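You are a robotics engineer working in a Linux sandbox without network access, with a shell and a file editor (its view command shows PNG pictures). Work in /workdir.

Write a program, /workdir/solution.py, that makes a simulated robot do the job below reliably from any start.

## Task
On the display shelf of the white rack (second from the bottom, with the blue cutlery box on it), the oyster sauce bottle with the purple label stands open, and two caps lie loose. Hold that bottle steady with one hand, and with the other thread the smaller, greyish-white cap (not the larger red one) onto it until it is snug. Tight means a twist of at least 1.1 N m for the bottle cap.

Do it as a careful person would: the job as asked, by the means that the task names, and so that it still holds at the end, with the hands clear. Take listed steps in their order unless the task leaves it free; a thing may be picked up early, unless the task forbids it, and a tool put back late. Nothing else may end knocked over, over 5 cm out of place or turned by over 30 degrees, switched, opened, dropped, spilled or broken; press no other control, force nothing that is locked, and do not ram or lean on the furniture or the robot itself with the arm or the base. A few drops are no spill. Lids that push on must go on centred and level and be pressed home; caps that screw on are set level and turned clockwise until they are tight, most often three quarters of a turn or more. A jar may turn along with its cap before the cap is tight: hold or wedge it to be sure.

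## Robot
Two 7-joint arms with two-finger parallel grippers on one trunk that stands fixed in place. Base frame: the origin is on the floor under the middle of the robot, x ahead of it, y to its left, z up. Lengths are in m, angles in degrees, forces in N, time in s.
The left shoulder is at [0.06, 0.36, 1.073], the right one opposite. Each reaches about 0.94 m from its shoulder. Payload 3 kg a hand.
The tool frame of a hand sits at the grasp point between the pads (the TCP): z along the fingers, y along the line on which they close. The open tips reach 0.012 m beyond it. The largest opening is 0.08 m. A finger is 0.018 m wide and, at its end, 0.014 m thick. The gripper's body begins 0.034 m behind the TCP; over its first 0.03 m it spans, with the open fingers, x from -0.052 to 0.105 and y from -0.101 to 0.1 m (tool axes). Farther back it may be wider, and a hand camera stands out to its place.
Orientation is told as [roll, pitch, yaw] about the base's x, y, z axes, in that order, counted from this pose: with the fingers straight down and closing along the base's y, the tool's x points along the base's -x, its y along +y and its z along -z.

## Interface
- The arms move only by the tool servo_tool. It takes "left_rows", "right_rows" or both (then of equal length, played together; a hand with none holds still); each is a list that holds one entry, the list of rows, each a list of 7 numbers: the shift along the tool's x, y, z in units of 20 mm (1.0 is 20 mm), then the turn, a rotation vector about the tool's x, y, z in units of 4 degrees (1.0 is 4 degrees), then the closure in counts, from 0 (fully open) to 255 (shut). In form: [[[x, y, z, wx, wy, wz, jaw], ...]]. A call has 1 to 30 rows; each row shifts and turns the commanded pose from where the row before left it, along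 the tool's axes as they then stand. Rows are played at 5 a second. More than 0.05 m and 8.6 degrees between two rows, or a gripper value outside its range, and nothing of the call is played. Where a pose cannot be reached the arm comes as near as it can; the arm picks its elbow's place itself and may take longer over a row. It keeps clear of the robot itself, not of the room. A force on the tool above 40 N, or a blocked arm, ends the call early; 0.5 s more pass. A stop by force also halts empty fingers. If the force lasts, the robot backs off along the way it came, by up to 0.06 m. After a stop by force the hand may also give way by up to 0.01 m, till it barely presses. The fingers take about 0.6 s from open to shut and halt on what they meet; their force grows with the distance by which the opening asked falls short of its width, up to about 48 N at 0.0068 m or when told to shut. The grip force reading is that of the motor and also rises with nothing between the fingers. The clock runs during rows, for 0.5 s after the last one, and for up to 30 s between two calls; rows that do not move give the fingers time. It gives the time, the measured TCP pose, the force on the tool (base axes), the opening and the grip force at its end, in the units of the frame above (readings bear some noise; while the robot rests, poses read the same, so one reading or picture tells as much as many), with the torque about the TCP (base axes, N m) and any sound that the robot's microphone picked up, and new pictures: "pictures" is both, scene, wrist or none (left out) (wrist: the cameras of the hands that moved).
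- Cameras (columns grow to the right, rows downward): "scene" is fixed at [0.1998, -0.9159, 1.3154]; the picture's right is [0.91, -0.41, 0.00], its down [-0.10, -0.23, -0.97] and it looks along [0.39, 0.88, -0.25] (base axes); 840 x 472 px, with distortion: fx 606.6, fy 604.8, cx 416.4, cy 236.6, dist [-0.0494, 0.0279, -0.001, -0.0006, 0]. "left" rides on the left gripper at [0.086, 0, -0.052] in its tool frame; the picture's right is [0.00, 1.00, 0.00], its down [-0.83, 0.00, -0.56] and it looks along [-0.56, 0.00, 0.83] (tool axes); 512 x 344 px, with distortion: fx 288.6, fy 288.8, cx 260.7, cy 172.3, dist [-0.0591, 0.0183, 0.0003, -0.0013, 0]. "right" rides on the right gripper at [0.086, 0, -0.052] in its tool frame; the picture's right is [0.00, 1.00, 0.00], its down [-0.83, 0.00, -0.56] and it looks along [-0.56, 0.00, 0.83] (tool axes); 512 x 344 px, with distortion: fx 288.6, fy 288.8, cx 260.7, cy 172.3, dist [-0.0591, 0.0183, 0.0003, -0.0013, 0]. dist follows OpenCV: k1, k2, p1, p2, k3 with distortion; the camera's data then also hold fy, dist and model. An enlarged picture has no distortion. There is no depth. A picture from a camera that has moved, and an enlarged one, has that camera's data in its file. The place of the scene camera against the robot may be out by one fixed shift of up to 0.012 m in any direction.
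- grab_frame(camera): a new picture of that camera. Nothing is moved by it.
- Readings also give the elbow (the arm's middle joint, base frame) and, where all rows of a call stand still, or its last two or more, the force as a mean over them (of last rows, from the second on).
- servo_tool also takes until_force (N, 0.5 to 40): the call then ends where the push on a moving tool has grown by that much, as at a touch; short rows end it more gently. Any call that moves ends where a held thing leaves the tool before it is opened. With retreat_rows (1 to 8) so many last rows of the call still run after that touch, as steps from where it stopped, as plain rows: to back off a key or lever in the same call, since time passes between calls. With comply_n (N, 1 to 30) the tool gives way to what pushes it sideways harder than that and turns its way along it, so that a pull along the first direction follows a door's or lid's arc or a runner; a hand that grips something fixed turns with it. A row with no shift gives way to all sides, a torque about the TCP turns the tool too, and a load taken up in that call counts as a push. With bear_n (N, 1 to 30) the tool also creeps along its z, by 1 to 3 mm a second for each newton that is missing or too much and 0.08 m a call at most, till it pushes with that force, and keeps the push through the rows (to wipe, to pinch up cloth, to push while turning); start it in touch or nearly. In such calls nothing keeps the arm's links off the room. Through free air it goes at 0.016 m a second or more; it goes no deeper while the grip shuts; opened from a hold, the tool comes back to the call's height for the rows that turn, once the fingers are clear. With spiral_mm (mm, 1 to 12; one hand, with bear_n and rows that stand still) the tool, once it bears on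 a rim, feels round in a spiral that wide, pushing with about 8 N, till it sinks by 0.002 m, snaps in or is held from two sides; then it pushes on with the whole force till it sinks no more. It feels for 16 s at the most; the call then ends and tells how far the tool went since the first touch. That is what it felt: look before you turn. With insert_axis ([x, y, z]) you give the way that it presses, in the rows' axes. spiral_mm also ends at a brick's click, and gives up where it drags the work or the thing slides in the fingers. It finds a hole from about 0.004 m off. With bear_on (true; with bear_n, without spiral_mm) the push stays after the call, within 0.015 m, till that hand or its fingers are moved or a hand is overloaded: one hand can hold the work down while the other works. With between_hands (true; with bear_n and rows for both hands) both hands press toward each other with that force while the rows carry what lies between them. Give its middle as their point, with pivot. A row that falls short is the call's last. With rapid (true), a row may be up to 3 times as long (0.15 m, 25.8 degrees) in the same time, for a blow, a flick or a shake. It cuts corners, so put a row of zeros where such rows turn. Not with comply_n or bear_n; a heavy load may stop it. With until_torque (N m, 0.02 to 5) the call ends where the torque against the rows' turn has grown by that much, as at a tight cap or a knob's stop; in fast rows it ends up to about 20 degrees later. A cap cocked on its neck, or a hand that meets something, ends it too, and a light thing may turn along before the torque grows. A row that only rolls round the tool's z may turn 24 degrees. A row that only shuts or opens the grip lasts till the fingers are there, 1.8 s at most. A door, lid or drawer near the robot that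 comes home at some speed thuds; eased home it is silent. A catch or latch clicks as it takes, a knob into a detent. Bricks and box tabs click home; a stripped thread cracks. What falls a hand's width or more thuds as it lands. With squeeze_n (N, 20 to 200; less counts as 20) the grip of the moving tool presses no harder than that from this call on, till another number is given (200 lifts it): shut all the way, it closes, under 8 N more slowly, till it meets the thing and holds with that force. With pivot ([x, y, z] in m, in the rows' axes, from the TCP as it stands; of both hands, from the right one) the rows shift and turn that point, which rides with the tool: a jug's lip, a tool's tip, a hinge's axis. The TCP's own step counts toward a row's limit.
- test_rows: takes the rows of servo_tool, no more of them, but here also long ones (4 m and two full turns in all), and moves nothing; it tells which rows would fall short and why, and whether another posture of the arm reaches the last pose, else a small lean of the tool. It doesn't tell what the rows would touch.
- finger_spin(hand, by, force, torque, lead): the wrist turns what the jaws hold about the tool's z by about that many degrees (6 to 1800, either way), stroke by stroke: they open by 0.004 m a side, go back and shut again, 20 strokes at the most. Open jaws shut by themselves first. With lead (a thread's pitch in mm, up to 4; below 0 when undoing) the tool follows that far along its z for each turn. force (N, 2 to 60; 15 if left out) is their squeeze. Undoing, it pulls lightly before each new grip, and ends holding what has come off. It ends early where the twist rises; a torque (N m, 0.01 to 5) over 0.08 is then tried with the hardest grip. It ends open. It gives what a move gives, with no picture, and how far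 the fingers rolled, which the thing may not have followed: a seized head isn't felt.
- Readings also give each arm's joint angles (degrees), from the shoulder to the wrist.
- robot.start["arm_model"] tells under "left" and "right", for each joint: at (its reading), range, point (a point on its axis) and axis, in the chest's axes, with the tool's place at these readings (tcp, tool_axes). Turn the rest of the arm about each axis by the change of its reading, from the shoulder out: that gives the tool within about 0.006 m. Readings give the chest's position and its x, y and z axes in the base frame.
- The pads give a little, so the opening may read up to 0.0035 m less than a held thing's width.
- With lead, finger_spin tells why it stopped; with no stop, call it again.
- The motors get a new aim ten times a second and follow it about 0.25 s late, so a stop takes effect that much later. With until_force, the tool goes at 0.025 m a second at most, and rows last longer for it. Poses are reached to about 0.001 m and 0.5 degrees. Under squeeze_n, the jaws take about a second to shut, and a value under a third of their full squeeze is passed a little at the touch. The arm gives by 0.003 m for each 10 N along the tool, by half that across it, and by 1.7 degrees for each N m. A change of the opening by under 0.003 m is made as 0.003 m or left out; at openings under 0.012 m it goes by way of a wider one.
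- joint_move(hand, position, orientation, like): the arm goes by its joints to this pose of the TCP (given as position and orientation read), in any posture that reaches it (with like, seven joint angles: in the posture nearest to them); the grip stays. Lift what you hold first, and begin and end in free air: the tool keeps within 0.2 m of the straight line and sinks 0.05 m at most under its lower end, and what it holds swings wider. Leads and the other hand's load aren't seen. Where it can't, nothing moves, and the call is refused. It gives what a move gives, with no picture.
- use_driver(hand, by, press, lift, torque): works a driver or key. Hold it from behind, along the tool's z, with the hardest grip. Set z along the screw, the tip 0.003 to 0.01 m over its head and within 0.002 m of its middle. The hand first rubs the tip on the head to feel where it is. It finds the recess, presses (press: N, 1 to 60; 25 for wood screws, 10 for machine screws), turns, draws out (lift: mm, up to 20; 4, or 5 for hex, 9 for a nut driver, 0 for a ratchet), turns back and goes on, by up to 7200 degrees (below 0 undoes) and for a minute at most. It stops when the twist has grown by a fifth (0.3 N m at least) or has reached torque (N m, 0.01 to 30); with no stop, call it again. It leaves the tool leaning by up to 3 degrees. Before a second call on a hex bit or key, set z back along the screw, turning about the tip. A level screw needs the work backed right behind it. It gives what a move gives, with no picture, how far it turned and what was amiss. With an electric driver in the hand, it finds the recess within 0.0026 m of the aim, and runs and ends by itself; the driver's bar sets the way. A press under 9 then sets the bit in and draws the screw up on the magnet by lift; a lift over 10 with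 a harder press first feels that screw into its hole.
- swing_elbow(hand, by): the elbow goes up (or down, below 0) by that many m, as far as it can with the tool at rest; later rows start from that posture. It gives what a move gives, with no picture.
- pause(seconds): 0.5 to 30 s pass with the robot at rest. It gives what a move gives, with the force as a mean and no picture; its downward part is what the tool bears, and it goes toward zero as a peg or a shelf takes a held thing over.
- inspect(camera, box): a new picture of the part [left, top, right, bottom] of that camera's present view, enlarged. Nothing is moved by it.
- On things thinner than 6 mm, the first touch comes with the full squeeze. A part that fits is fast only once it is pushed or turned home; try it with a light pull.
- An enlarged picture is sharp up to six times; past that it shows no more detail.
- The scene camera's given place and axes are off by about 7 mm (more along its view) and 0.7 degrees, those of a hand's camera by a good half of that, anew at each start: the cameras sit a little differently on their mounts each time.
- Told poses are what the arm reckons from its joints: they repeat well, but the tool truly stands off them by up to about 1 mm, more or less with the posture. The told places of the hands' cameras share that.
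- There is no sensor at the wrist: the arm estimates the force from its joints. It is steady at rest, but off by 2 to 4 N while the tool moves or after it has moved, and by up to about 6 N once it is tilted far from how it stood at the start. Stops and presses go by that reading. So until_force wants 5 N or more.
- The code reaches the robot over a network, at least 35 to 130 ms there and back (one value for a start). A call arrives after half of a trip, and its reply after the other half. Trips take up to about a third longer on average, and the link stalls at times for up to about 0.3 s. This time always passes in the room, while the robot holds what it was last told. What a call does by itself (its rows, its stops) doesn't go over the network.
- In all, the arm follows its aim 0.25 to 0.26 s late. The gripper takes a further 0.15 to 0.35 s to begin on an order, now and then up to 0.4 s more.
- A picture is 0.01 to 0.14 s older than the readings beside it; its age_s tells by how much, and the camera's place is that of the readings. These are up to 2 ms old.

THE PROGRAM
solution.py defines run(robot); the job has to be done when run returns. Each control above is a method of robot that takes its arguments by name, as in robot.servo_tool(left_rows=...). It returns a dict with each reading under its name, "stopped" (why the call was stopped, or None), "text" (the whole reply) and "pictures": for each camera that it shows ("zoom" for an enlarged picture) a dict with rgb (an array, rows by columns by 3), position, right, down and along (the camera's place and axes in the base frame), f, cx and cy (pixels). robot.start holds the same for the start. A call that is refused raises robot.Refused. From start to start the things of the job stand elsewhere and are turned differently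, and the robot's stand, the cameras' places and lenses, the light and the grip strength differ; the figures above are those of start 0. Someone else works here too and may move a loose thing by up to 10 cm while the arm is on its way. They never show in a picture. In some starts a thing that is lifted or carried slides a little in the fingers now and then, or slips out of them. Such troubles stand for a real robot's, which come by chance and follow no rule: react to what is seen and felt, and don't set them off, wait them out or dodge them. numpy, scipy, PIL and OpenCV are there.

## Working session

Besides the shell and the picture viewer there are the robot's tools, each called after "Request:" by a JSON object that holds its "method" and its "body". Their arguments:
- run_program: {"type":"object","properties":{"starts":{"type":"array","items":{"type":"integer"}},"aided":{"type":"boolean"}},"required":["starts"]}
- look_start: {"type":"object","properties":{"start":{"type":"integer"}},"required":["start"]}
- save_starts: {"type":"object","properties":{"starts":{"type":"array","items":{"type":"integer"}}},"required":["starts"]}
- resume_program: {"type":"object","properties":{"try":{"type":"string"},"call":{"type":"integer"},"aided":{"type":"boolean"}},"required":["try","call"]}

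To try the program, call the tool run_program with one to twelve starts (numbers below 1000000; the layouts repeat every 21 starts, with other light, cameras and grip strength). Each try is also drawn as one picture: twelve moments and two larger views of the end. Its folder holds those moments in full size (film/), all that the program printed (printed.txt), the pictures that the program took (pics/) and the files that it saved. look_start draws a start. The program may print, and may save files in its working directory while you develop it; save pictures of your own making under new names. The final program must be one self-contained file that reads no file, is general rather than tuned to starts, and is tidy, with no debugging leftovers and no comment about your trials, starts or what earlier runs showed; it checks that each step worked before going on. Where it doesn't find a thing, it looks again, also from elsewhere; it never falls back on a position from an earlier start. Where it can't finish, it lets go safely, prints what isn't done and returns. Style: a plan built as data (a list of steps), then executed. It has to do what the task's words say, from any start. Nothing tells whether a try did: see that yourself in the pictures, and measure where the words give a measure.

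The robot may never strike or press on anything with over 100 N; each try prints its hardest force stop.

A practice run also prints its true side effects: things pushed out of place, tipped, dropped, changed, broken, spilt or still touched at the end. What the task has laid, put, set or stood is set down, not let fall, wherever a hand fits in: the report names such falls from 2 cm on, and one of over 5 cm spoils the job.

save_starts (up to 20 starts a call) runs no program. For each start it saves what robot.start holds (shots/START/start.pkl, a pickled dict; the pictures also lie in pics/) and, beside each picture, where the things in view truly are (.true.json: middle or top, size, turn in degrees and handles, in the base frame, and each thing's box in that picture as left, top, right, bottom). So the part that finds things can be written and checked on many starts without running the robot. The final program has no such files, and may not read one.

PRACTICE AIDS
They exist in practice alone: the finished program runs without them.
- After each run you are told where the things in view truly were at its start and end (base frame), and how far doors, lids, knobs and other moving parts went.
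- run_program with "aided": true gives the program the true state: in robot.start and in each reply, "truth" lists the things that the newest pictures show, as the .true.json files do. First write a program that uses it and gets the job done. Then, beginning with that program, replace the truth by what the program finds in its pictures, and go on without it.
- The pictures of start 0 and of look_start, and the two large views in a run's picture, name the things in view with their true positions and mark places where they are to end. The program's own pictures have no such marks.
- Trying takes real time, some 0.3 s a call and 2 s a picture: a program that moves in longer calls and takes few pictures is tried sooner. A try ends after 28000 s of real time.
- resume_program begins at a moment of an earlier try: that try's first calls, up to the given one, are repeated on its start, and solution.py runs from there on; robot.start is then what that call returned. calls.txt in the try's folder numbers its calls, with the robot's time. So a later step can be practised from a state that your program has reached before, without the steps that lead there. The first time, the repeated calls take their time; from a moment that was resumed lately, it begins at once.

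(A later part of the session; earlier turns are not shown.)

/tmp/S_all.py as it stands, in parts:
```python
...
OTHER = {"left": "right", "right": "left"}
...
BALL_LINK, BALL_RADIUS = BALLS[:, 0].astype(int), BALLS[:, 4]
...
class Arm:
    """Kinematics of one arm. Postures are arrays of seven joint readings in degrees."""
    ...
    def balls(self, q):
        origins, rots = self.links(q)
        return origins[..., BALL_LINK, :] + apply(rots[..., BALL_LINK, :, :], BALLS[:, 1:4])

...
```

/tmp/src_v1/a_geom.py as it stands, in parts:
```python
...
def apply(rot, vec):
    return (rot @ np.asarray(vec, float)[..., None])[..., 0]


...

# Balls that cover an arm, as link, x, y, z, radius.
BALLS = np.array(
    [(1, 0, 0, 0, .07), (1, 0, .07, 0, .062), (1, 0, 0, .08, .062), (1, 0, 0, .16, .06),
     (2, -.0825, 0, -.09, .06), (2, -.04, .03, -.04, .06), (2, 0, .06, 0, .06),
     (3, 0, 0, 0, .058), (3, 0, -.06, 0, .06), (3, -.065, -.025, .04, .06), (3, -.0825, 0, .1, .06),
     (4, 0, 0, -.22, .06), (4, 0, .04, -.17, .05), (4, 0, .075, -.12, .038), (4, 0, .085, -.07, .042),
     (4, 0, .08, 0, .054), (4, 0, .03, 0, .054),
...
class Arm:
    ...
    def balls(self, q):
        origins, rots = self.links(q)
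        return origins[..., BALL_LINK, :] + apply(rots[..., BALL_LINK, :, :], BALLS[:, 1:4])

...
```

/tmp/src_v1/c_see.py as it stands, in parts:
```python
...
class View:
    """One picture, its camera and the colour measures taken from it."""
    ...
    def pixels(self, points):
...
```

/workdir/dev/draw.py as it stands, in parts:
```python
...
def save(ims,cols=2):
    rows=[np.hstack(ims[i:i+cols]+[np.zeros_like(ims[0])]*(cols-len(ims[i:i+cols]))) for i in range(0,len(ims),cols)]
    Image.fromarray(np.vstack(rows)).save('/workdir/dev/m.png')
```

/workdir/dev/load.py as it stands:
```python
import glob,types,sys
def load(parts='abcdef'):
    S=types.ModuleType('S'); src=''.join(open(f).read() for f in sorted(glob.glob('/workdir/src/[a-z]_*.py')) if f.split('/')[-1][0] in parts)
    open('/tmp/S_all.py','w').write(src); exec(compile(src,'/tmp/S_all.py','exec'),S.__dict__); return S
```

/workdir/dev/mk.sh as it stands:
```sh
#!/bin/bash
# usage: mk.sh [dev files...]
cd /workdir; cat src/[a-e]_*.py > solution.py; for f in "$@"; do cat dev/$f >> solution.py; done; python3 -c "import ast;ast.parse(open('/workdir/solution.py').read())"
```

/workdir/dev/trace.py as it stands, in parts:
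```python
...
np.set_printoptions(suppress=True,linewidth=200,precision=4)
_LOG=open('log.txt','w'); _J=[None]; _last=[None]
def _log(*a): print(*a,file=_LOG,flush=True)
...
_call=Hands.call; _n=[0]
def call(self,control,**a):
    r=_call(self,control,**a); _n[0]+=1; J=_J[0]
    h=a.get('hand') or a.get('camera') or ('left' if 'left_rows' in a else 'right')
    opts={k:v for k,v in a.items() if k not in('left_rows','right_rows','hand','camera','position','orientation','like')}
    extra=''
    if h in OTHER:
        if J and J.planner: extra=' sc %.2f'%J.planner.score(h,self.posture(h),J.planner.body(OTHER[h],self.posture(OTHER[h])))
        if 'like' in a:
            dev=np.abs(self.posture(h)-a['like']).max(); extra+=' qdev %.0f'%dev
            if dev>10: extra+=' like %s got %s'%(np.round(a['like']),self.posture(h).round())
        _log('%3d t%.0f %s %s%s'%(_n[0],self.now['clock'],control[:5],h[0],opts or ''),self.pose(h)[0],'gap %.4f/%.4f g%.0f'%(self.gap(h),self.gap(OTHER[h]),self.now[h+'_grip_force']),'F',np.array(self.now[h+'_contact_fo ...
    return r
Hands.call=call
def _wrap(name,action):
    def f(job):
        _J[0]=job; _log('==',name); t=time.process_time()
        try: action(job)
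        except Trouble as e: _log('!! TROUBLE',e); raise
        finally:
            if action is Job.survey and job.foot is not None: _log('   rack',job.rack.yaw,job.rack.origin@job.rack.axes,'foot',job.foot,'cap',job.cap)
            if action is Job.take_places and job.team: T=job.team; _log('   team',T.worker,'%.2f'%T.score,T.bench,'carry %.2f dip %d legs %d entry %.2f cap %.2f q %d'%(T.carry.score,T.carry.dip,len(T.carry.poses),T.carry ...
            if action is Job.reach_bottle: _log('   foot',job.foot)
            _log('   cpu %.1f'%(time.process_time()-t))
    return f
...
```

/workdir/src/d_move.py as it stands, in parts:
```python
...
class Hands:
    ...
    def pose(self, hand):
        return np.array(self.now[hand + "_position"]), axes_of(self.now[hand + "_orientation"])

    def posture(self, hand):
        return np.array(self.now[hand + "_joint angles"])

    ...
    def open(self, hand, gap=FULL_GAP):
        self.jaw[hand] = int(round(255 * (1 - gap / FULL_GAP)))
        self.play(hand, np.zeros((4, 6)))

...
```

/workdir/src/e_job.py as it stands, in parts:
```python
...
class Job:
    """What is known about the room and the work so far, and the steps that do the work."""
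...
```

View /workdir/runs/025_start50/film.png

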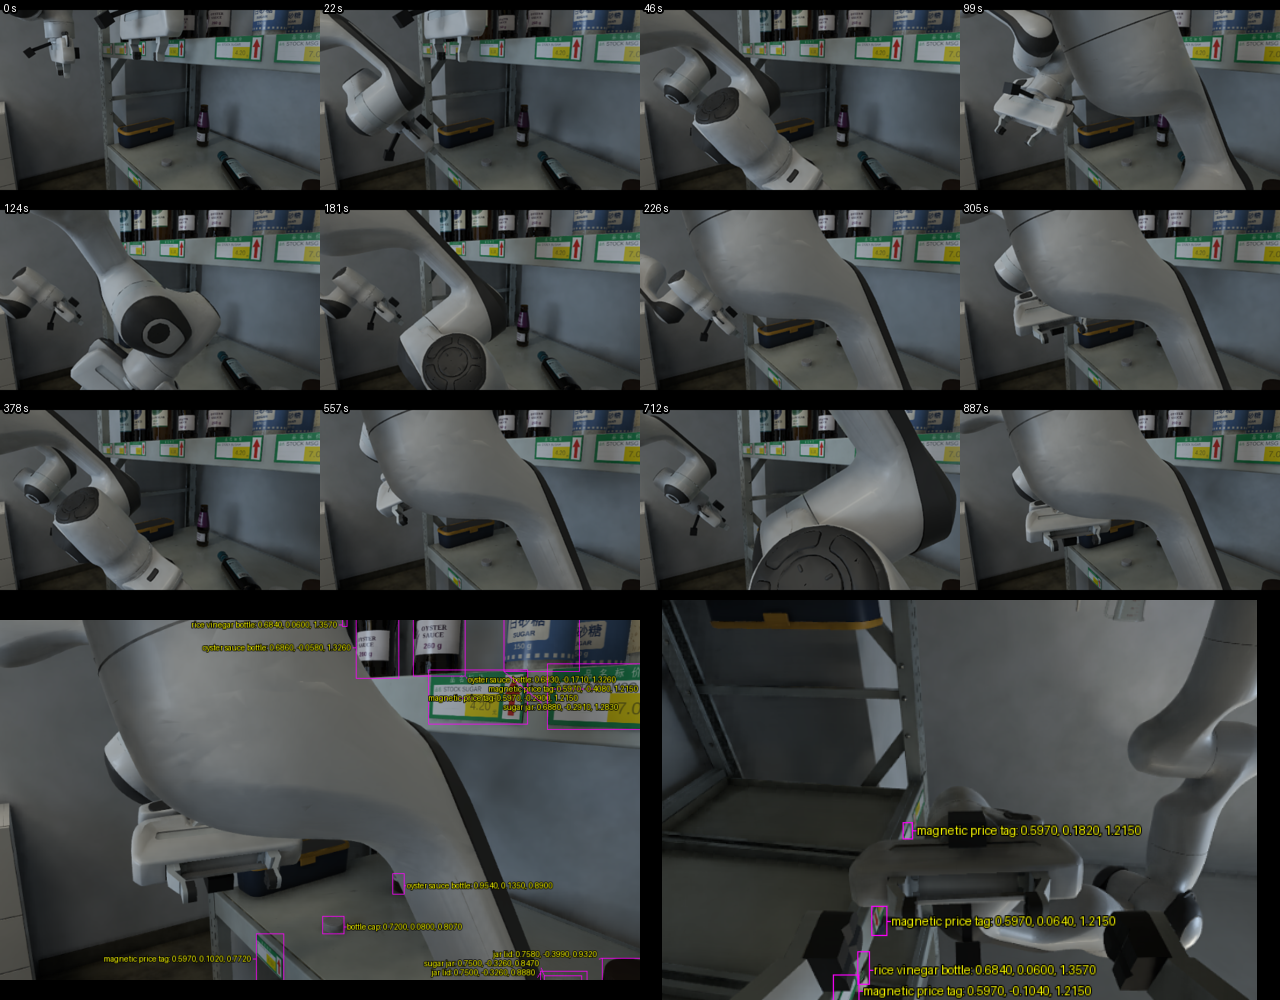

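```bash
cd /workdir; cat dev/sph.py | head -40; cat dev/draw.py; cat > dev/exp9.py <<'E'
def run(robot):
    out=[dict(robot.start)]
    for cam in ('scene','right','left'):
        out.append(robot.grab_frame(camera=cam))
    out.append(robot.inspect(camera='scene',box=[0,0,560,320]))
    pickle.dump(out,open('state.pkl','wb'))
    print(robot.start['left_joint angles'],robot.start['right_joint angles'],robot.start['left_elbow'])
E
python3 - <<'E'
p='/workdir/dev/trace.py'; s=open(p).read()
s=s.replace("""    r=_call(self,control,**a); _n[0]+=1; J=_J[0]
""","""    before={h:(self.posture(h),self.pose(h)) for h in OTHER}
    r=_call(self,control,**a); _n[0]+=1; J=_J[0]
    pickle.dump((_n[0],control,a,before,{h:(self.posture(h),self.pose(h)) for h in OTHER},r['stopped']),_CALLS); _CALLS.flush()
""")
s=s.replace("_LOG=open","_CALLS=open('calls.pkl','wb'); _LOG=open")
s=s.replace("""def _wrap(name,action):""","""def _keep(name,x): pickle.dump(x,open(name+'.pkl','wb'))
def _wrap(name,action):""")
s=s.replace("if action is Job.take_places and job.team: T=job.team;","if action is Job.take_places and job.team: T=job.team; _keep('team%d'%job.surveys,T);")
open(p,'w').write(s)
E
dev/mk.sh trace.py exp9.py
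```

```text
from kin import *
import pickle, cv2
from ortho_p import proj
def frames(hand,qd):
    m=1 if hand=='right' else -1
    q=np.radians(qd); S=np.array([.06,-.36*m,1.073])
    R1=Rz(m*q[0]); R2=R1@Ry(q[1]); R3=R2@Rz(m*q[2]); E=S+R3@[.0825,0,.316]
    R4=R3@Ry(q[3]); W=E+R4@[-.0825,0,.384]; R5=R4@Rz(m*q[4]); R6=R5@Ry(q[5]); F=W+R6@[-.088,0,0]; R7=R6@Rz(m*q[6])
    return [(S,R1),(S,R2),(E,R3),(E,R4),(W,R5),(W,R6),(F+.207*R7[:,2],R7)]
SP=[(0,0,.07,0,.062),(0,0,0,-.12,.062),(0,0,0,-.2,.065),(0,0,0,-.28,.08),
(1,0,0,0,.062),(1,0,-.07,0,.062),(1,0,0,.08,.062),(1,0,0,.16,.06),
(2,-.0825,0,-.09,.06),(2,-.04,-.03,-.04,.06),(2,0,-.06,0,.058),
(3,0,0,0,.058),(3,0,.06,0,.058),(3,-.05,.03,.05,.06),(3,-.0825,0,.1,.06),
(4,0,0,-.22,.06),(4,0,-.04,-.17,.05),(4,0,-.08,-.12,.036),(4,0,-.09,-.07,.04),(4,0,-.08,0,.052),(4,0,-.03,0,.052),
(5,0,0,0,.055),(5,-.045,0,-.01,.05),(5,-.088,0,-.035,.05),(5,-.088,0,.02,.048),
(6,0,0,-.135,.048),(6,0,-.062,-.125,.028),(6,.098,0,-.069,.026),(6,.06,0,-.09,.014),(6,0,.065,-.115,.022),(6,-.036,0,-.056,.022)]
SP+=[(6,0,y,z,.027) for y in np.linspace(-.078,.078,6) for z in (-.058,-.08)]
if __name__=='__main__':
    from PIL import Image
    import json
    def ov(p,arms):
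        im=np.clip(p['rgb']*1.3,0,255).astype('u1').copy()
        for h,q in arms.items():
            fr=frames(h,q)
            for k,x,y,z,r in SP:
                c=fr[k][0]+fr[k][1]@[x,y*(1 if h=='right' else -1),z]; u,v=proj(p,c[None]); d=(c-p['position'])@p['along']
                if d>.1: cv2.circle(im,(int(u[0]),int(v[0])),int(p['f']*r/d),(255,255,0) if h=='left' else (0,255,255),1)
        return im
    ims=[]
    for s in (10,0,2,14):
        st=pickle.load(open(f'../shots/{s}/start.pkl','rb'))
        ims.append(ov(st['pictures']['scene'],{h:st[h+'_joint angles'] for h in (['left'] if s in (10,2) else ['left','right'])}))
    Image.fromarray(np.vstack([np.hstack(ims[:2]),np.hstack(ims[2:])])).save('m.png')
import numpy as np, cv2
from PIL import Image
def draw(S,view,mouths,k=2,gain=1.5,ups=None):
    im=cv2.resize(np.clip(view.rgb*gain,0,255).astype('u1'),None,fx=k,fy=k,interpolation=cv2.INTER_CUBIC)
    for i,(m,col) in enumerate(zip(mouths,[(0,255,0),(255,0,0),(0,255,255)])):
        for _,pts,_,_ in S.outlines(view,np.array(m),S.UP if ups is None else ups[i],False):
            for p in view.pixels(pts):
                if np.isfinite(p).all(): cv2.circle(im,tuple(((p+.5)*k-.5).round().astype(int).tolist()),1,col,-1)
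    return im
def save(ims,cols=2):
    rows=[np.hstack(ims[i:i+cols]+[np.zeros_like(ims[0])]*(cols-len(ims[i:i+cols]))) for i in range(0,len(ims),cols)]
    Image.fromarray(np.vstack(rows)).save('/workdir/dev/m.png')
```

Request:
{"method": "resume_program", "body": {"try": "025_start50", "call": 58}}

```text
start 50: the program ran to its end; ended at 91 s after 4 calls; force stops 0; side effects: none; picture: runs/026_start50/film.png
truly, at the start (base frame, m): oyster sauce bottle middle [0.954, 0.135, 0.89], turned -125.0 degrees; magnetic price tag middle [0.597, -0.104, 1.215], turned -90.0 degrees; magnetic price tag middle [0.597, -0.29, 1.215], turned -90.0 degrees; magnetic price tag middle [0.597, 0.064, 1.215], turned -90.0 degrees; oyster sauce bottle middle [0.683, -0.171, 1.326], turned -89.0 degrees; magnetic price tag middle [0.597, 0.3, 1.215], turned -90.0 degrees; oyster sauce bottle middle [0.686, -0.058, 1.326], turned -100.0 degrees; magnetic price tag middle [0.597, 0.182, 1.215], turned -90.0 degrees; sugar jar middle [0.688, -0.291, 1.283], turned -88.0 degrees; rice vinegar bottle middle [0.684, 0.06, 1.357], turned -77.0 degrees; oyster sauce bottle middle [0.795, -0.054, 1.326], turned -90.0 degrees; magnetic price tag middle [0.597, -0.408, 1.215], turned -90.0 degrees; sugar jar middle [0.798, -0.288, 1.283], turned -90.0 degrees; light soy sauce bottle middle [0.685, 0.296, 1.357], turned -77.0 degrees; dark soy sauce bottle middle [0.688, 0.184, 1.357], turned -89.0 degrees; msg seasoning jar middle [0.683, -0.408, 1.307], turned -85.0 degrees
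truly, at the end (base frame, m): oyster sauce bottle middle [0.954, 0.135, 0.89], turned -125.0 degrees; jar lid middle [0.67, -0.2, 0.81], turned -90.0 degrees; magnetic price tag middle [0.597, -0.182, 0.762], turned -90.0 degrees; jar lid middle [0.75, -0.326, 0.888], turned -92.0 degrees; magnetic price tag middle [0.597, -0.29, 1.215], turned -90.0 degrees; sugar jar middle [0.75, -0.326, 0.847], turned -92.0 degrees; light soy sauce bottle middle [0.833, -0.134, 0.831], turned 150.0 degrees; jar lid middle [0.758, -0.399, 0.932], turned -104.0 degrees; bottle cap middle [0.72, 0.08, 0.807], turned -90.0 degrees; msg seasoning jar middle [0.758, -0.399, 0.871], turned -104.0 degrees; magnetic price tag middle [0.597, 0.102, 0.772], turned -90.0 degrees; sugar jar middle [0.688, -0.291, 1.283], turned -88.0 degrees; magnetic price tag middle [0.597, -0.408, 1.215], turned -90.0 degrees; oyster sauce bottle middle [0.683, -0.171, 1.326], turned -89.0 degrees; bottle cap middle [0.889, -0.036, 0.831], turned 150.0 degrees; bamboo salt jar middle [0.761, -0.465, 0.854], turned -104.0 degrees
truly, parts that move: display cutlery box lid turns from 0 (shut) to 110 (open) degrees: -0 at the start, -0 to -0 on the way, -0 at the end
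[85.7, 51.4, -64.0, 104.7, 122.3, 86.7, 60.0] [14.0, 27.3, -20.0, 135.4, 72.0, 104.7, -165.5] [0.154, 0.097, 1.2421]
```

```bash
cd /workdir/dev; cat > ovb.py <<'E'
import pickle,numpy as np,cv2,sys
from load import load; from draw import save
S=load('abc'); np.set_printoptions(suppress=True,precision=3,linewidth=200)
def ov(pic,arms,qs,gain=1.6):
    v=S.View(pic); im=np.clip(v.rgb*gain,0,255).astype('u1').copy()
    for h,q in qs.items():
        for c,r,k in zip(arms[h].balls(np.array(q)),S.BALL_RADIUS,S.BALL_LINK):
            p=v.pixels(c); d=(c-v.place)@v.axes[:,2]
            if np.isfinite(p).all() and d>.12 and k<6: cv2.circle(im,tuple(p.astype(int).tolist()),int(v.focus[0]*r/d),(255,255,0) if k%2 else (0,255,255),1)
    return im
if __name__=='__main__':
    st=pickle.load(open('../shots/8/start.pkl','rb')); arms={h:S.Arm(h,st) for h in S.OTHER}
    o=pickle.load(open('../runs/026_start50/state.pkl','rb')); q=o[0]['left_joint angles']
    b=arms['left'].balls(np.array(q))
    for i in range(7,22): print(i,S.BALL_LINK[i],b[i],S.BALL_RADIUS[i],'gap to beam %.3f'%(np.hypot(max(.6-b[i,0],0),max(1.186-b[i,2],0))-S.BALL_RADIUS[i]))
    a=ov(o[1]['pictures']['scene'],arms,{'left':q}); c=ov(o[2]['pictures']['right'],arms,{'left':q})
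    save([a,cv2.copyMakeBorder(cv2.resize(c,(702,472)),0,0,0,138,0)],1)
E
python3 ovb.py
```

```text
7 3 [0.154 0.097 1.242] 0.058 gap to beam 0.388
8 3 [0.13  0.061 1.2  ] 0.06 gap to beam 0.410
9 3 [0.198 0.03  1.238] 0.06 gap to beam 0.342
10 3 [0.265 0.03  1.236] 0.06 gap to beam 0.275
11 4 [0.321 0.03  1.204] 0.06 gap to beam 0.219
12 4 [0.346 0.045 1.147] 0.05 gap to beam 0.207
13 4 [0.374 0.058 1.094] 0.038 gap to beam 0.206
14 4 [0.413 0.061 1.062] 0.042 gap to beam 0.182
15 4 [0.476 0.059 1.031] 0.054 gap to beam 0.144
16 4 [0.499 0.041 1.072] 0.054 gap to beam 0.098
17 5 [0.513 0.03  1.096] 0.056 gap to beam 0.069
18 5 [0.554 0.042 1.079] 0.05 gap to beam 0.067
19 5 [0.595 0.072 1.069] 0.052 gap to beam 0.065
20 5 [0.588 0.016 1.048] 0.048 gap to beam 0.090
21 6 [ 0.581 -0.032  1.03 ] 0.048 gap to beam 0.109
```

View /workdir/dev/m.png

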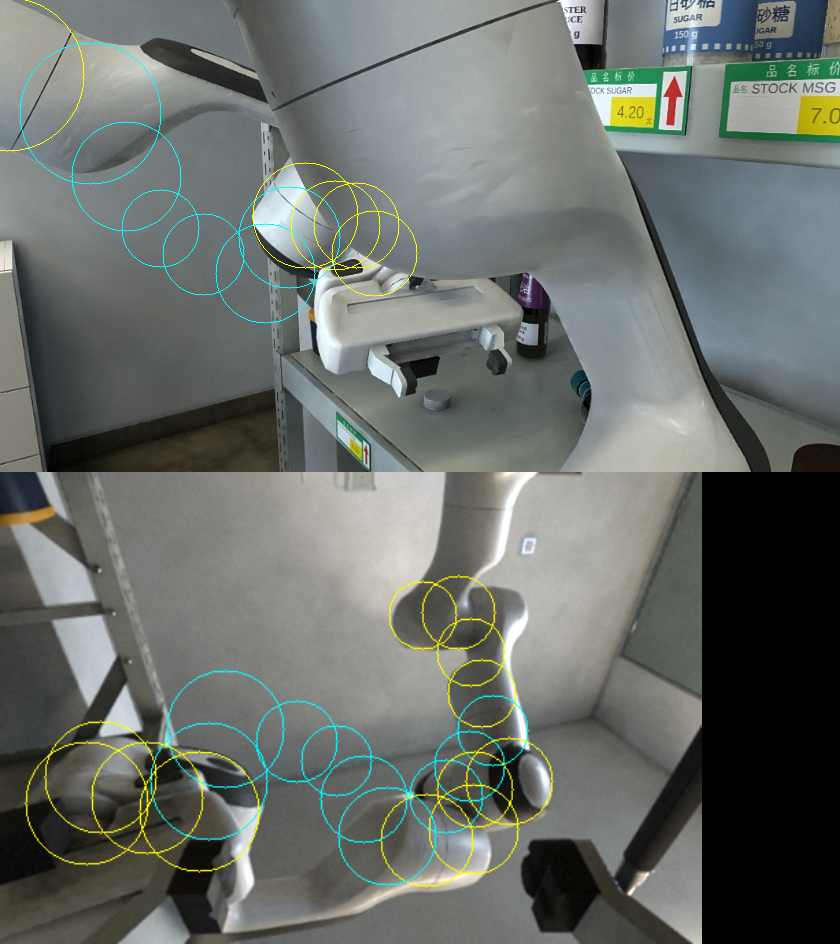

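```bash
cd /workdir; python3 - <<'E'
p='src/a_geom.py'; s=open(p).read()
s=s.replace("# Balls that cover an arm, as link, x, y, z, radius.","# Balls that cover the right arm, as link, x, y, z, radius. The left arm is its mirror image.")
s=s.replace("apply(rots[..., BALL_LINK, :, :], BALLS[:, 1:4])","apply(rots[..., BALL_LINK, :, :], BALLS[:, 1:4] * [1, self.mirror, 1])")
open(p,'w').write(s)
E
cd dev; cat >> ovb.py <<'E'
    qs={h:o[0][h+'_joint angles'] for h in arms}
    ims=[ov(o[1]['pictures']['scene'],arms,{'left':qs['left']}),cv2.copyMakeBorder(cv2.resize(ov(o[2]['pictures']['right'],arms,{'left':q}),(702,472)),0,0,0,138,0),
         ov(o[1]['pictures']['scene'],arms,{'right':qs['right']}),cv2.copyMakeBorder(cv2.resize(ov(o[3]['pictures']['left'],arms,{'right':qs['right']}),(702,472)),0,0,0,138,0)]
    for s in (2,10):
        st=pickle.load(open(f'../shots/{s}/start.pkl','rb')); ims.append(ov(st['pictures']['scene'],arms,{h:st[h+'_joint angles'] for h in arms}))
    save(ims,2)
E
python3 ovb.py | sed -n 5,10p
```

```text
11 4 [0.321 0.03  1.204] 0.06 gap to beam 0.219
12 4 [0.383 0.016 1.212] 0.05 gap to beam 0.167
13 4 [0.442 0.003 1.216] 0.038 gap to beam 0.120
14 4 [ 0.491 -0.001  1.2  ] 0.042 gap to beam 0.067
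15 4 [0.549 0.001 1.161] 0.054 gap to beam 0.002
16 4 [0.526 0.019 1.121] 0.054 gap to beam 0.044
```

View /workdir/dev/m.png

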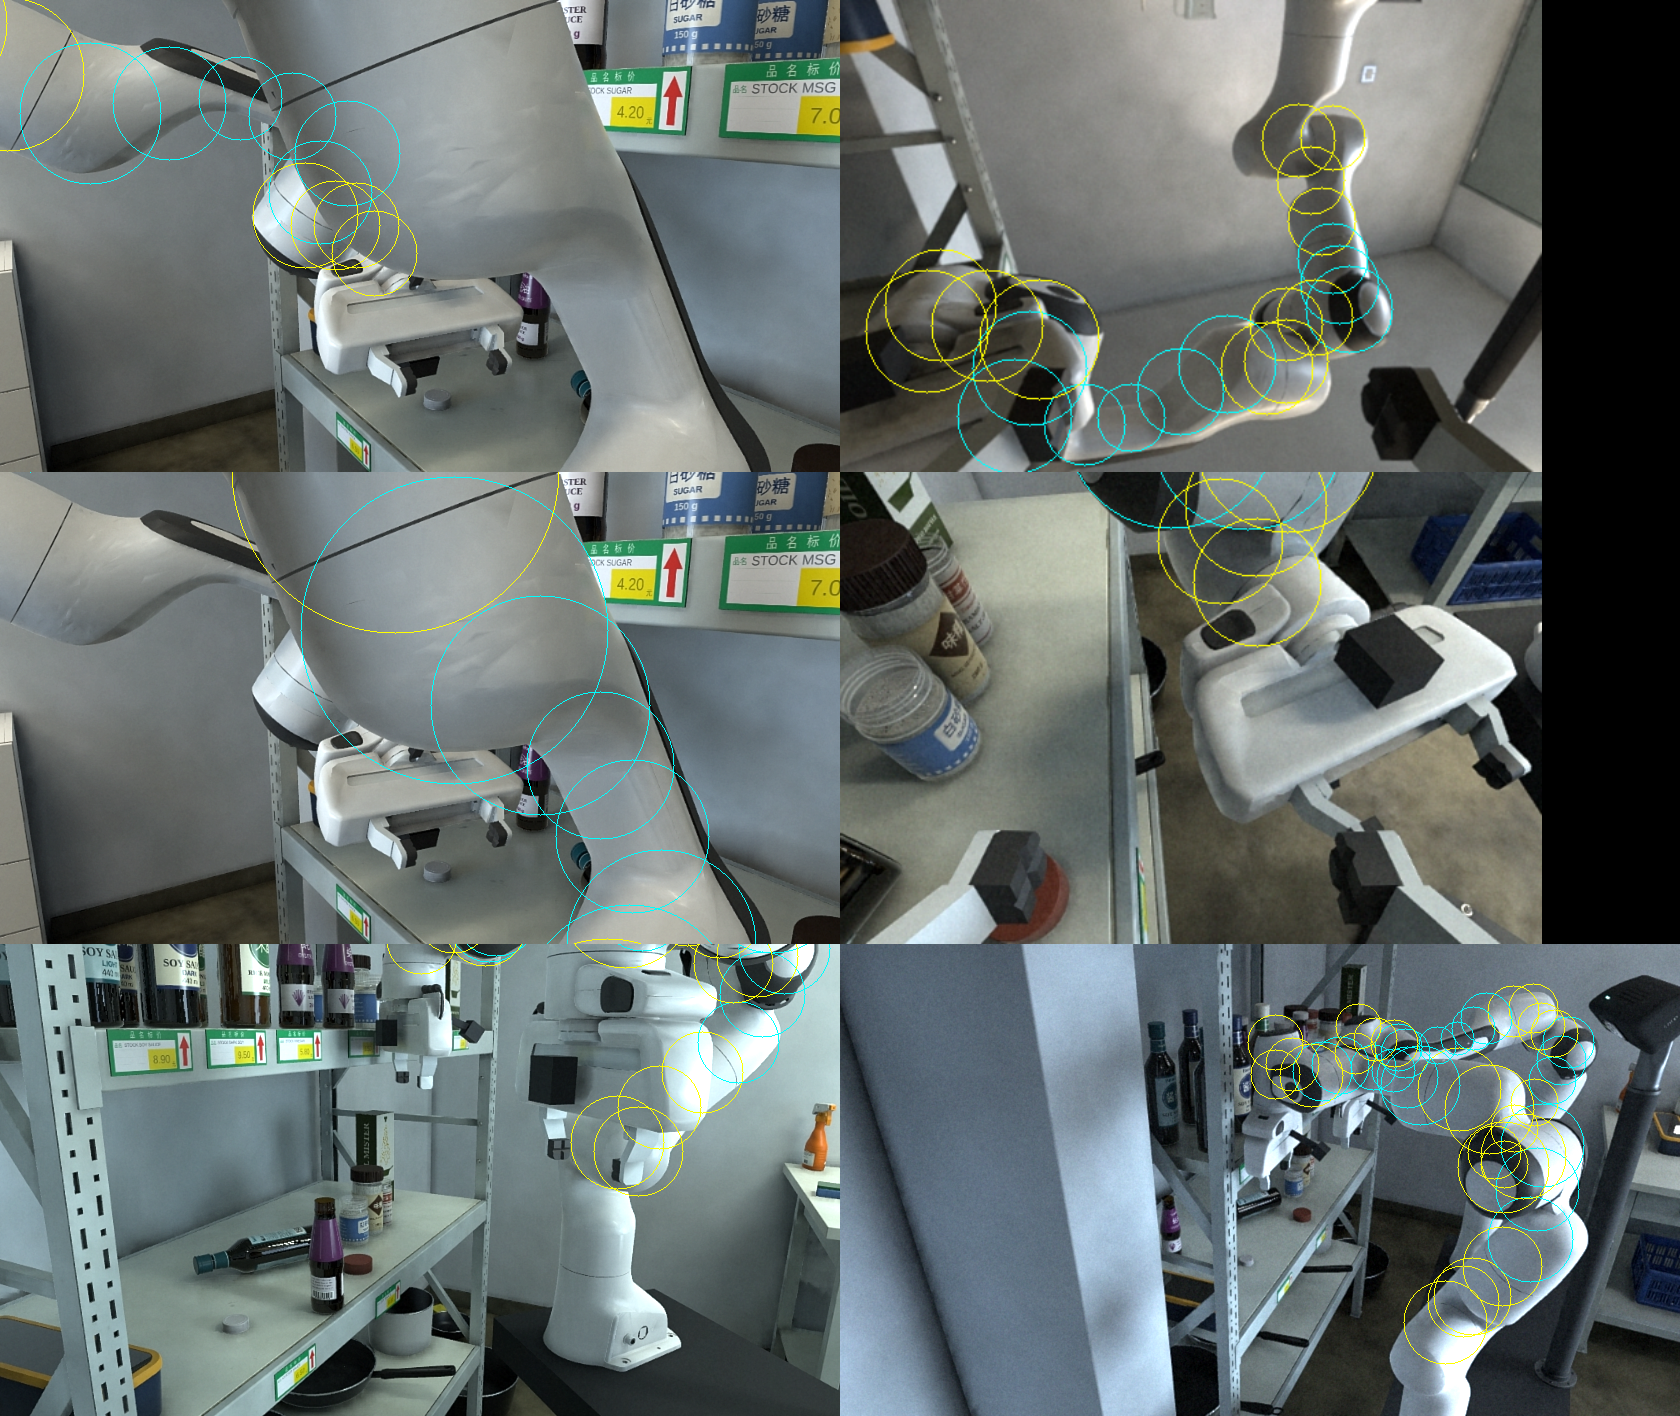

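```bash
cd /workdir; ls; wc -l src/*.py; cat dev/mk.sh; cat src/a_geom.py
```

```text
dev
pics
runs
shots
solution.py
src
start0
  217 src/a_geom.py
  443 src/b_plan.py
  322 src/c_see.py
   84 src/d_move.py
  492 src/e_job.py
 1558 total
#!/bin/bash
# usage: mk.sh [dev files...]
cd /workdir; cat src/[a-e]_*.py > solution.py; for f in "$@"; do cat dev/$f >> solution.py; done; python3 -c "import ast;ast.parse(open('/workdir/solution.py').read())"
"""Screws the small grey cap onto the open oyster sauce bottle on the display shelf.

The shelf above leaves no room for an upright hand over the bottle. So one hand (the
worker) brings the bottle out by its neck and gives it to the other (the holder), which
holds it steady while the worker fetches the cap and screws it on. Then the worker takes
the bottle back and stands it where it stood.
"""
from types import SimpleNamespace

import cv2
import numpy as np
from scipy import ndimage, optimize
from scipy.spatial.transform import Rotation

# ---------------------------------------------------------------- sizes (m)
SHELF_Z = 0.800          # top of the display shelf
BEAM_FOOT_Z = 0.750      # lower edge of its front beam
CEILING_Z = 1.186        # lower edge of the next shelf
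BAY_WIDTH = 1.12         # between the front posts
BAY_DEPTH = 0.49
BOTTLE_RADIUS, BOTTLE_HEIGHT = 0.027, 0.181
NECK_GRIP = 0.170        # heights on the bottle at which the hands take it
BODY_GRIP = 0.060
CAP_RADIUS, CAP_HEIGHT = 0.019, 0.014
PAD_AHEAD = 0.003        # the middle of the pads lies this far beyond the TCP
FULL_GAP = 0.08

X, Y, UP = np.eye(3)
OTHER = {"left": "right", "right": "left"}


class Trouble(Exception):
    """A step did not work and cannot be made good."""


# ---------------------------------------------------------------- poses
def turn(axis, degrees):
    """Rotation matrices about x, y or z (axis 0, 1 or 2) for an array of angles."""
    angle = np.radians(degrees)
    i, j = (axis + 1) % 3, (axis + 2) % 3
    out = np.zeros(np.shape(angle) + (3, 3))
    out[..., axis, axis] = 1
    out[..., i, i] = out[..., j, j] = np.cos(angle)
    out[..., j, i] = np.sin(angle)
    out[..., i, j] = -out[..., j, i]
    return out


def apply(rot, vec):
    return (rot @ np.asarray(vec, float)[..., None])[..., 0]


def transposed(rot):
    return np.swapaxes(rot, -1, -2)


def unit(vec):
    return vec / np.linalg.norm(vec, axis=-1, keepdims=True)


def wrap(degrees):
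    return (degrees + 180) % 360 - 180


def rotvec(rot):
    return Rotation.from_matrix(rot.reshape(-1, 3, 3)).as_rotvec().reshape(rot.shape[:-1])


def from_rotvec(vec):
    return Rotation.from_rotvec(vec.reshape(-1, 3)).as_matrix().reshape(vec.shape + (3,))


def heading_of(yaw):
    return turn(2, yaw)[..., 0]


def bearing(vec):
    return np.degrees(np.arctan2(vec[..., 1], vec[..., 0]))


def aimed(yaw, dip):
    """Tool axes with the fingers pointing along yaw and dip degrees down, camera on top."""
    return turn(2, yaw) @ turn(1, dip) @ np.array([[0.0, 0, 1], [0, -1, 0], [1, 0, 0]])


FINGERS_DOWN = np.diag([-1.0, 1, -1])


def axes_of(orientation):
    roll, pitch, yaw = orientation
    return turn(2, yaw) @ turn(1, pitch) @ turn(0, roll) @ FINGERS_DOWN


def orientation_of(axes):
    rot = axes @ FINGERS_DOWN
    yaw = bearing(rot[:, 0]) if np.hypot(rot[0, 0], rot[1, 0]) > 1e-6 else 0.0
    rest = turn(2, -yaw) @ rot
    roll, pitch = np.degrees([np.arctan2(-rest[1, 2], rest[1, 1]), np.arctan2(-rest[2, 0], rest[0, 0])])
    return [float(roll), float(pitch), float(yaw)]


def sweep(poses, step=0.02, swing=5.0):
    """Poses (place, axes) in small steps along straight legs; the first pose is left out."""
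    out = []
    for (p0, r0), (p1, r1) in zip(poses, poses[1:]):
        spin = rotvec(transposed(r0) @ r1)
        size = max(np.linalg.norm(p1 - p0, axis=-1).max() / step,
                   np.degrees(np.linalg.norm(spin, axis=-1).max()) / swing)
        count = max(1, int(np.ceil(size)))
        out += [(p0 + (p1 - p0) * t, r0 @ from_rotvec(spin * t)) for t in np.arange(1, count + 1) / count]
    return out


# ---------------------------------------------------------------- the arms
UPPER_ARM = np.array([0.0825, 0, 0.316])
FOREARM = np.array([-0.0825, 0, 0.384])
WRIST_OFFSET, HAND_LENGTH = 0.088, 0.207
STRAIGHT_ELBOW = np.degrees(np.arctan(0.0825 / 0.316) + np.arctan(0.0825 / 0.384))

# Balls that cover the right arm, as link, x, y, z, radius. The left arm is its mirror image.
BALLS = np.array(
    [(1, 0, 0, 0, .07), (1, 0, .07, 0, .062), (1, 0, 0, .08, .062), (1, 0, 0, .16, .06),
     (2, -.0825, 0, -.09, .06), (2, -.04, .03, -.04, .06), (2, 0, .06, 0, .06),
     (3, 0, 0, 0, .058), (3, 0, -.06, 0, .06), (3, -.065, -.025, .04, .06), (3, -.0825, 0, .1, .06),
     (4, 0, 0, -.22, .06), (4, 0, .04, -.17, .05), (4, 0, .075, -.12, .038), (4, 0, .085, -.07, .042),
     (4, 0, .08, 0, .054), (4, 0, .03, 0, .054),
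     (5, 0, 0, 0, .056), (5, -.045, 0, -.01, .05), (5, -.088, 0, -.04, .052), (5, -.088, 0, .02, .048),
     (6, 0, 0, -.135, .048), (6, 0, -.066, -.125, .028), (6, 0, .065, -.115, .022),
     (6, .098, 0, -.069, .026), (6, .06, 0, -.09, .014), (6, -.036, 0, -.056, .021)]
    + [(6, 0, y, z, .026) for y in np.linspace(-.079, .079, 6) for z in (-.058, -.08)]
    + [(6, 0, y, -.018, .012) for y in (-.052, .052)])
BALL_LINK, BALL_RADIUS = BALLS[:, 0].astype(int), BALLS[:, 4]
BALL_SLACK = np.where(BALL_LINK == 6, 0.008, 0.0)   # the hand's way is known better than the arm's


class Arm:
    """Kinematics of one arm. Postures are arrays of seven joint readings in degrees."""

    def __init__(self, hand, start):
        model = start["arm_model"][hand]
        self.hand = hand
        self.mirror = 1 if hand == "right" else -1
        self.shoulder = np.array(start["chest position"]) + model["point"][0]
        self.low, self.high = np.array(model["range"]).T

    def links(self, q):
        """Origins and axes of the seven links; the last is the tool."""
        q = np.asarray(q, float)
        rots = []
        for k in range(7):
            joint = turn(1, q[..., k]) if k % 2 else turn(2, self.mirror * q[..., k])
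            rots.append(rots[-1] @ joint if rots else joint)
        elbow = self.shoulder + rots[2] @ UPPER_ARM
        wrist = elbow + rots[3] @ FOREARM
        tcp = wrist - WRIST_OFFSET * rots[5][..., 0] + HAND_LENGTH * rots[6][..., 2]
        shoulder = np.broadcast_to(self.shoulder, elbow.shape)
        return np.stack([shoulder, shoulder, elbow, elbow, wrist, wrist, tcp], -2), np.stack(rots, -3)

    def tool(self, q):
        origins, rots = self.links(q)
        return origins[..., 6, :], rots[..., 6, :, :]

    def balls(self, q):
        origins, rots = self.links(q)
        return origins[..., BALL_LINK, :] + apply(rots[..., BALL_LINK, :, :], BALLS[:, 1:4] * [1, self.mirror, 1])

    def postures(self, places, axes, spacing=10.0):
        """All postures for these tool poses, and for each the number of its pose."""
        last = np.arange(self.low[6] + 4, self.high[6], spacing)
        which = np.repeat(np.arange(len(places)), len(last))
        q7 = np.tile(last, len(places))
        r6 = axes[which] @ turn(2, -self.mirror * q7)
        wrist = places[which] - HAND_LENGTH * r6[..., 2] + WRIST_OFFSET * r6[..., 0]
        back = apply(transposed(r6), self.shoulder - wrist)
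        a, b = np.linalg.norm(UPPER_ARM), np.linalg.norm(FOREARM)
        found = []
        with np.errstate(invalid="ignore"):
            q4 = STRAIGHT_ELBOW + np.degrees(np.arccos(((back ** 2).sum(-1) - a * a - b * b) / (2 * a * b)))
            seen = -(turn(1, -q4) @ UPPER_ARM + FOREARM)
            spread = np.arccos(seen[:, 2] / np.hypot(back[:, 0], back[:, 2]))
            for wrist_side in (1, -1):
                q6 = wrap(np.degrees(np.arctan2(-back[:, 0], back[:, 2]) + wrist_side * spread) - 90) + 90
                q5 = wrap(np.where(seen[:, 0] < 0, 180, 0) - bearing(apply(turn(1, q6), back)))
                r3 = r6 @ turn(1, -q6) @ turn(2, -q5) @ turn(1, -q4)
                for side in (1, -1):
                    q1 = bearing(side * r3[:, :, 2])
                    q2 = side * np.degrees(np.arccos(r3[:, 2, 2]))
                    q3 = bearing(side * r3[:, 2, :] * [-1, 1, 1])
                    m = self.mirror
                    found.append(np.stack([m * q1, q2, m * q3, q4, m * q5, q6, q7], -1))
        q, which = np.concatenate(found), np.tile(which, 4)
        good = ((q > self.low) & (q < self.high)).all(-1)
        return q[good], which[good]

    def follow(self, q, poses):
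        """The postures that the servo goes through along these poses, and its worst miss."""
        q = np.array(q, float)
        trail, miss = [q], 0.0
        sign = np.where(np.arange(7) % 2, 1, self.mirror)[:, None]
        for place, axes in poses:
            for _ in range(3):
                origins, rots = self.links(q)
                tcp = origins[..., 6, :]
                error = np.concatenate([place - tcp, rotvec(axes @ transposed(rots[..., 6, :, :]))], -1)
                pins = np.stack([rots[..., k, :, 1 if k % 2 else 2] for k in range(7)], -2) * sign
                pivots = origins[..., [0, 0, 0, 3, 4, 4, 6], :]
                rates = np.concatenate([np.cross(pins, tcp[..., None, :] - pivots), pins], -1)
                push = np.linalg.solve(transposed(rates) @ rates + 1e-5 * np.eye(6), error[..., None])
                q = q + np.clip(np.degrees(rates @ push)[..., 0], -30, 30)
            miss = np.maximum(miss, np.linalg.norm(error, axis=-1))
            trail.append(q)
        return np.stack(trail, -2), miss

    def ease(self, q):
        """How far postures are from joint stops and full stretch: 1 is ample, 0 is at the limit."""
        stops = np.minimum(q - self.low, self.high - q).min(-1)
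        return np.minimum(stops / 14, (q[..., 3] - STRAIGHT_ELBOW) / 22)
```

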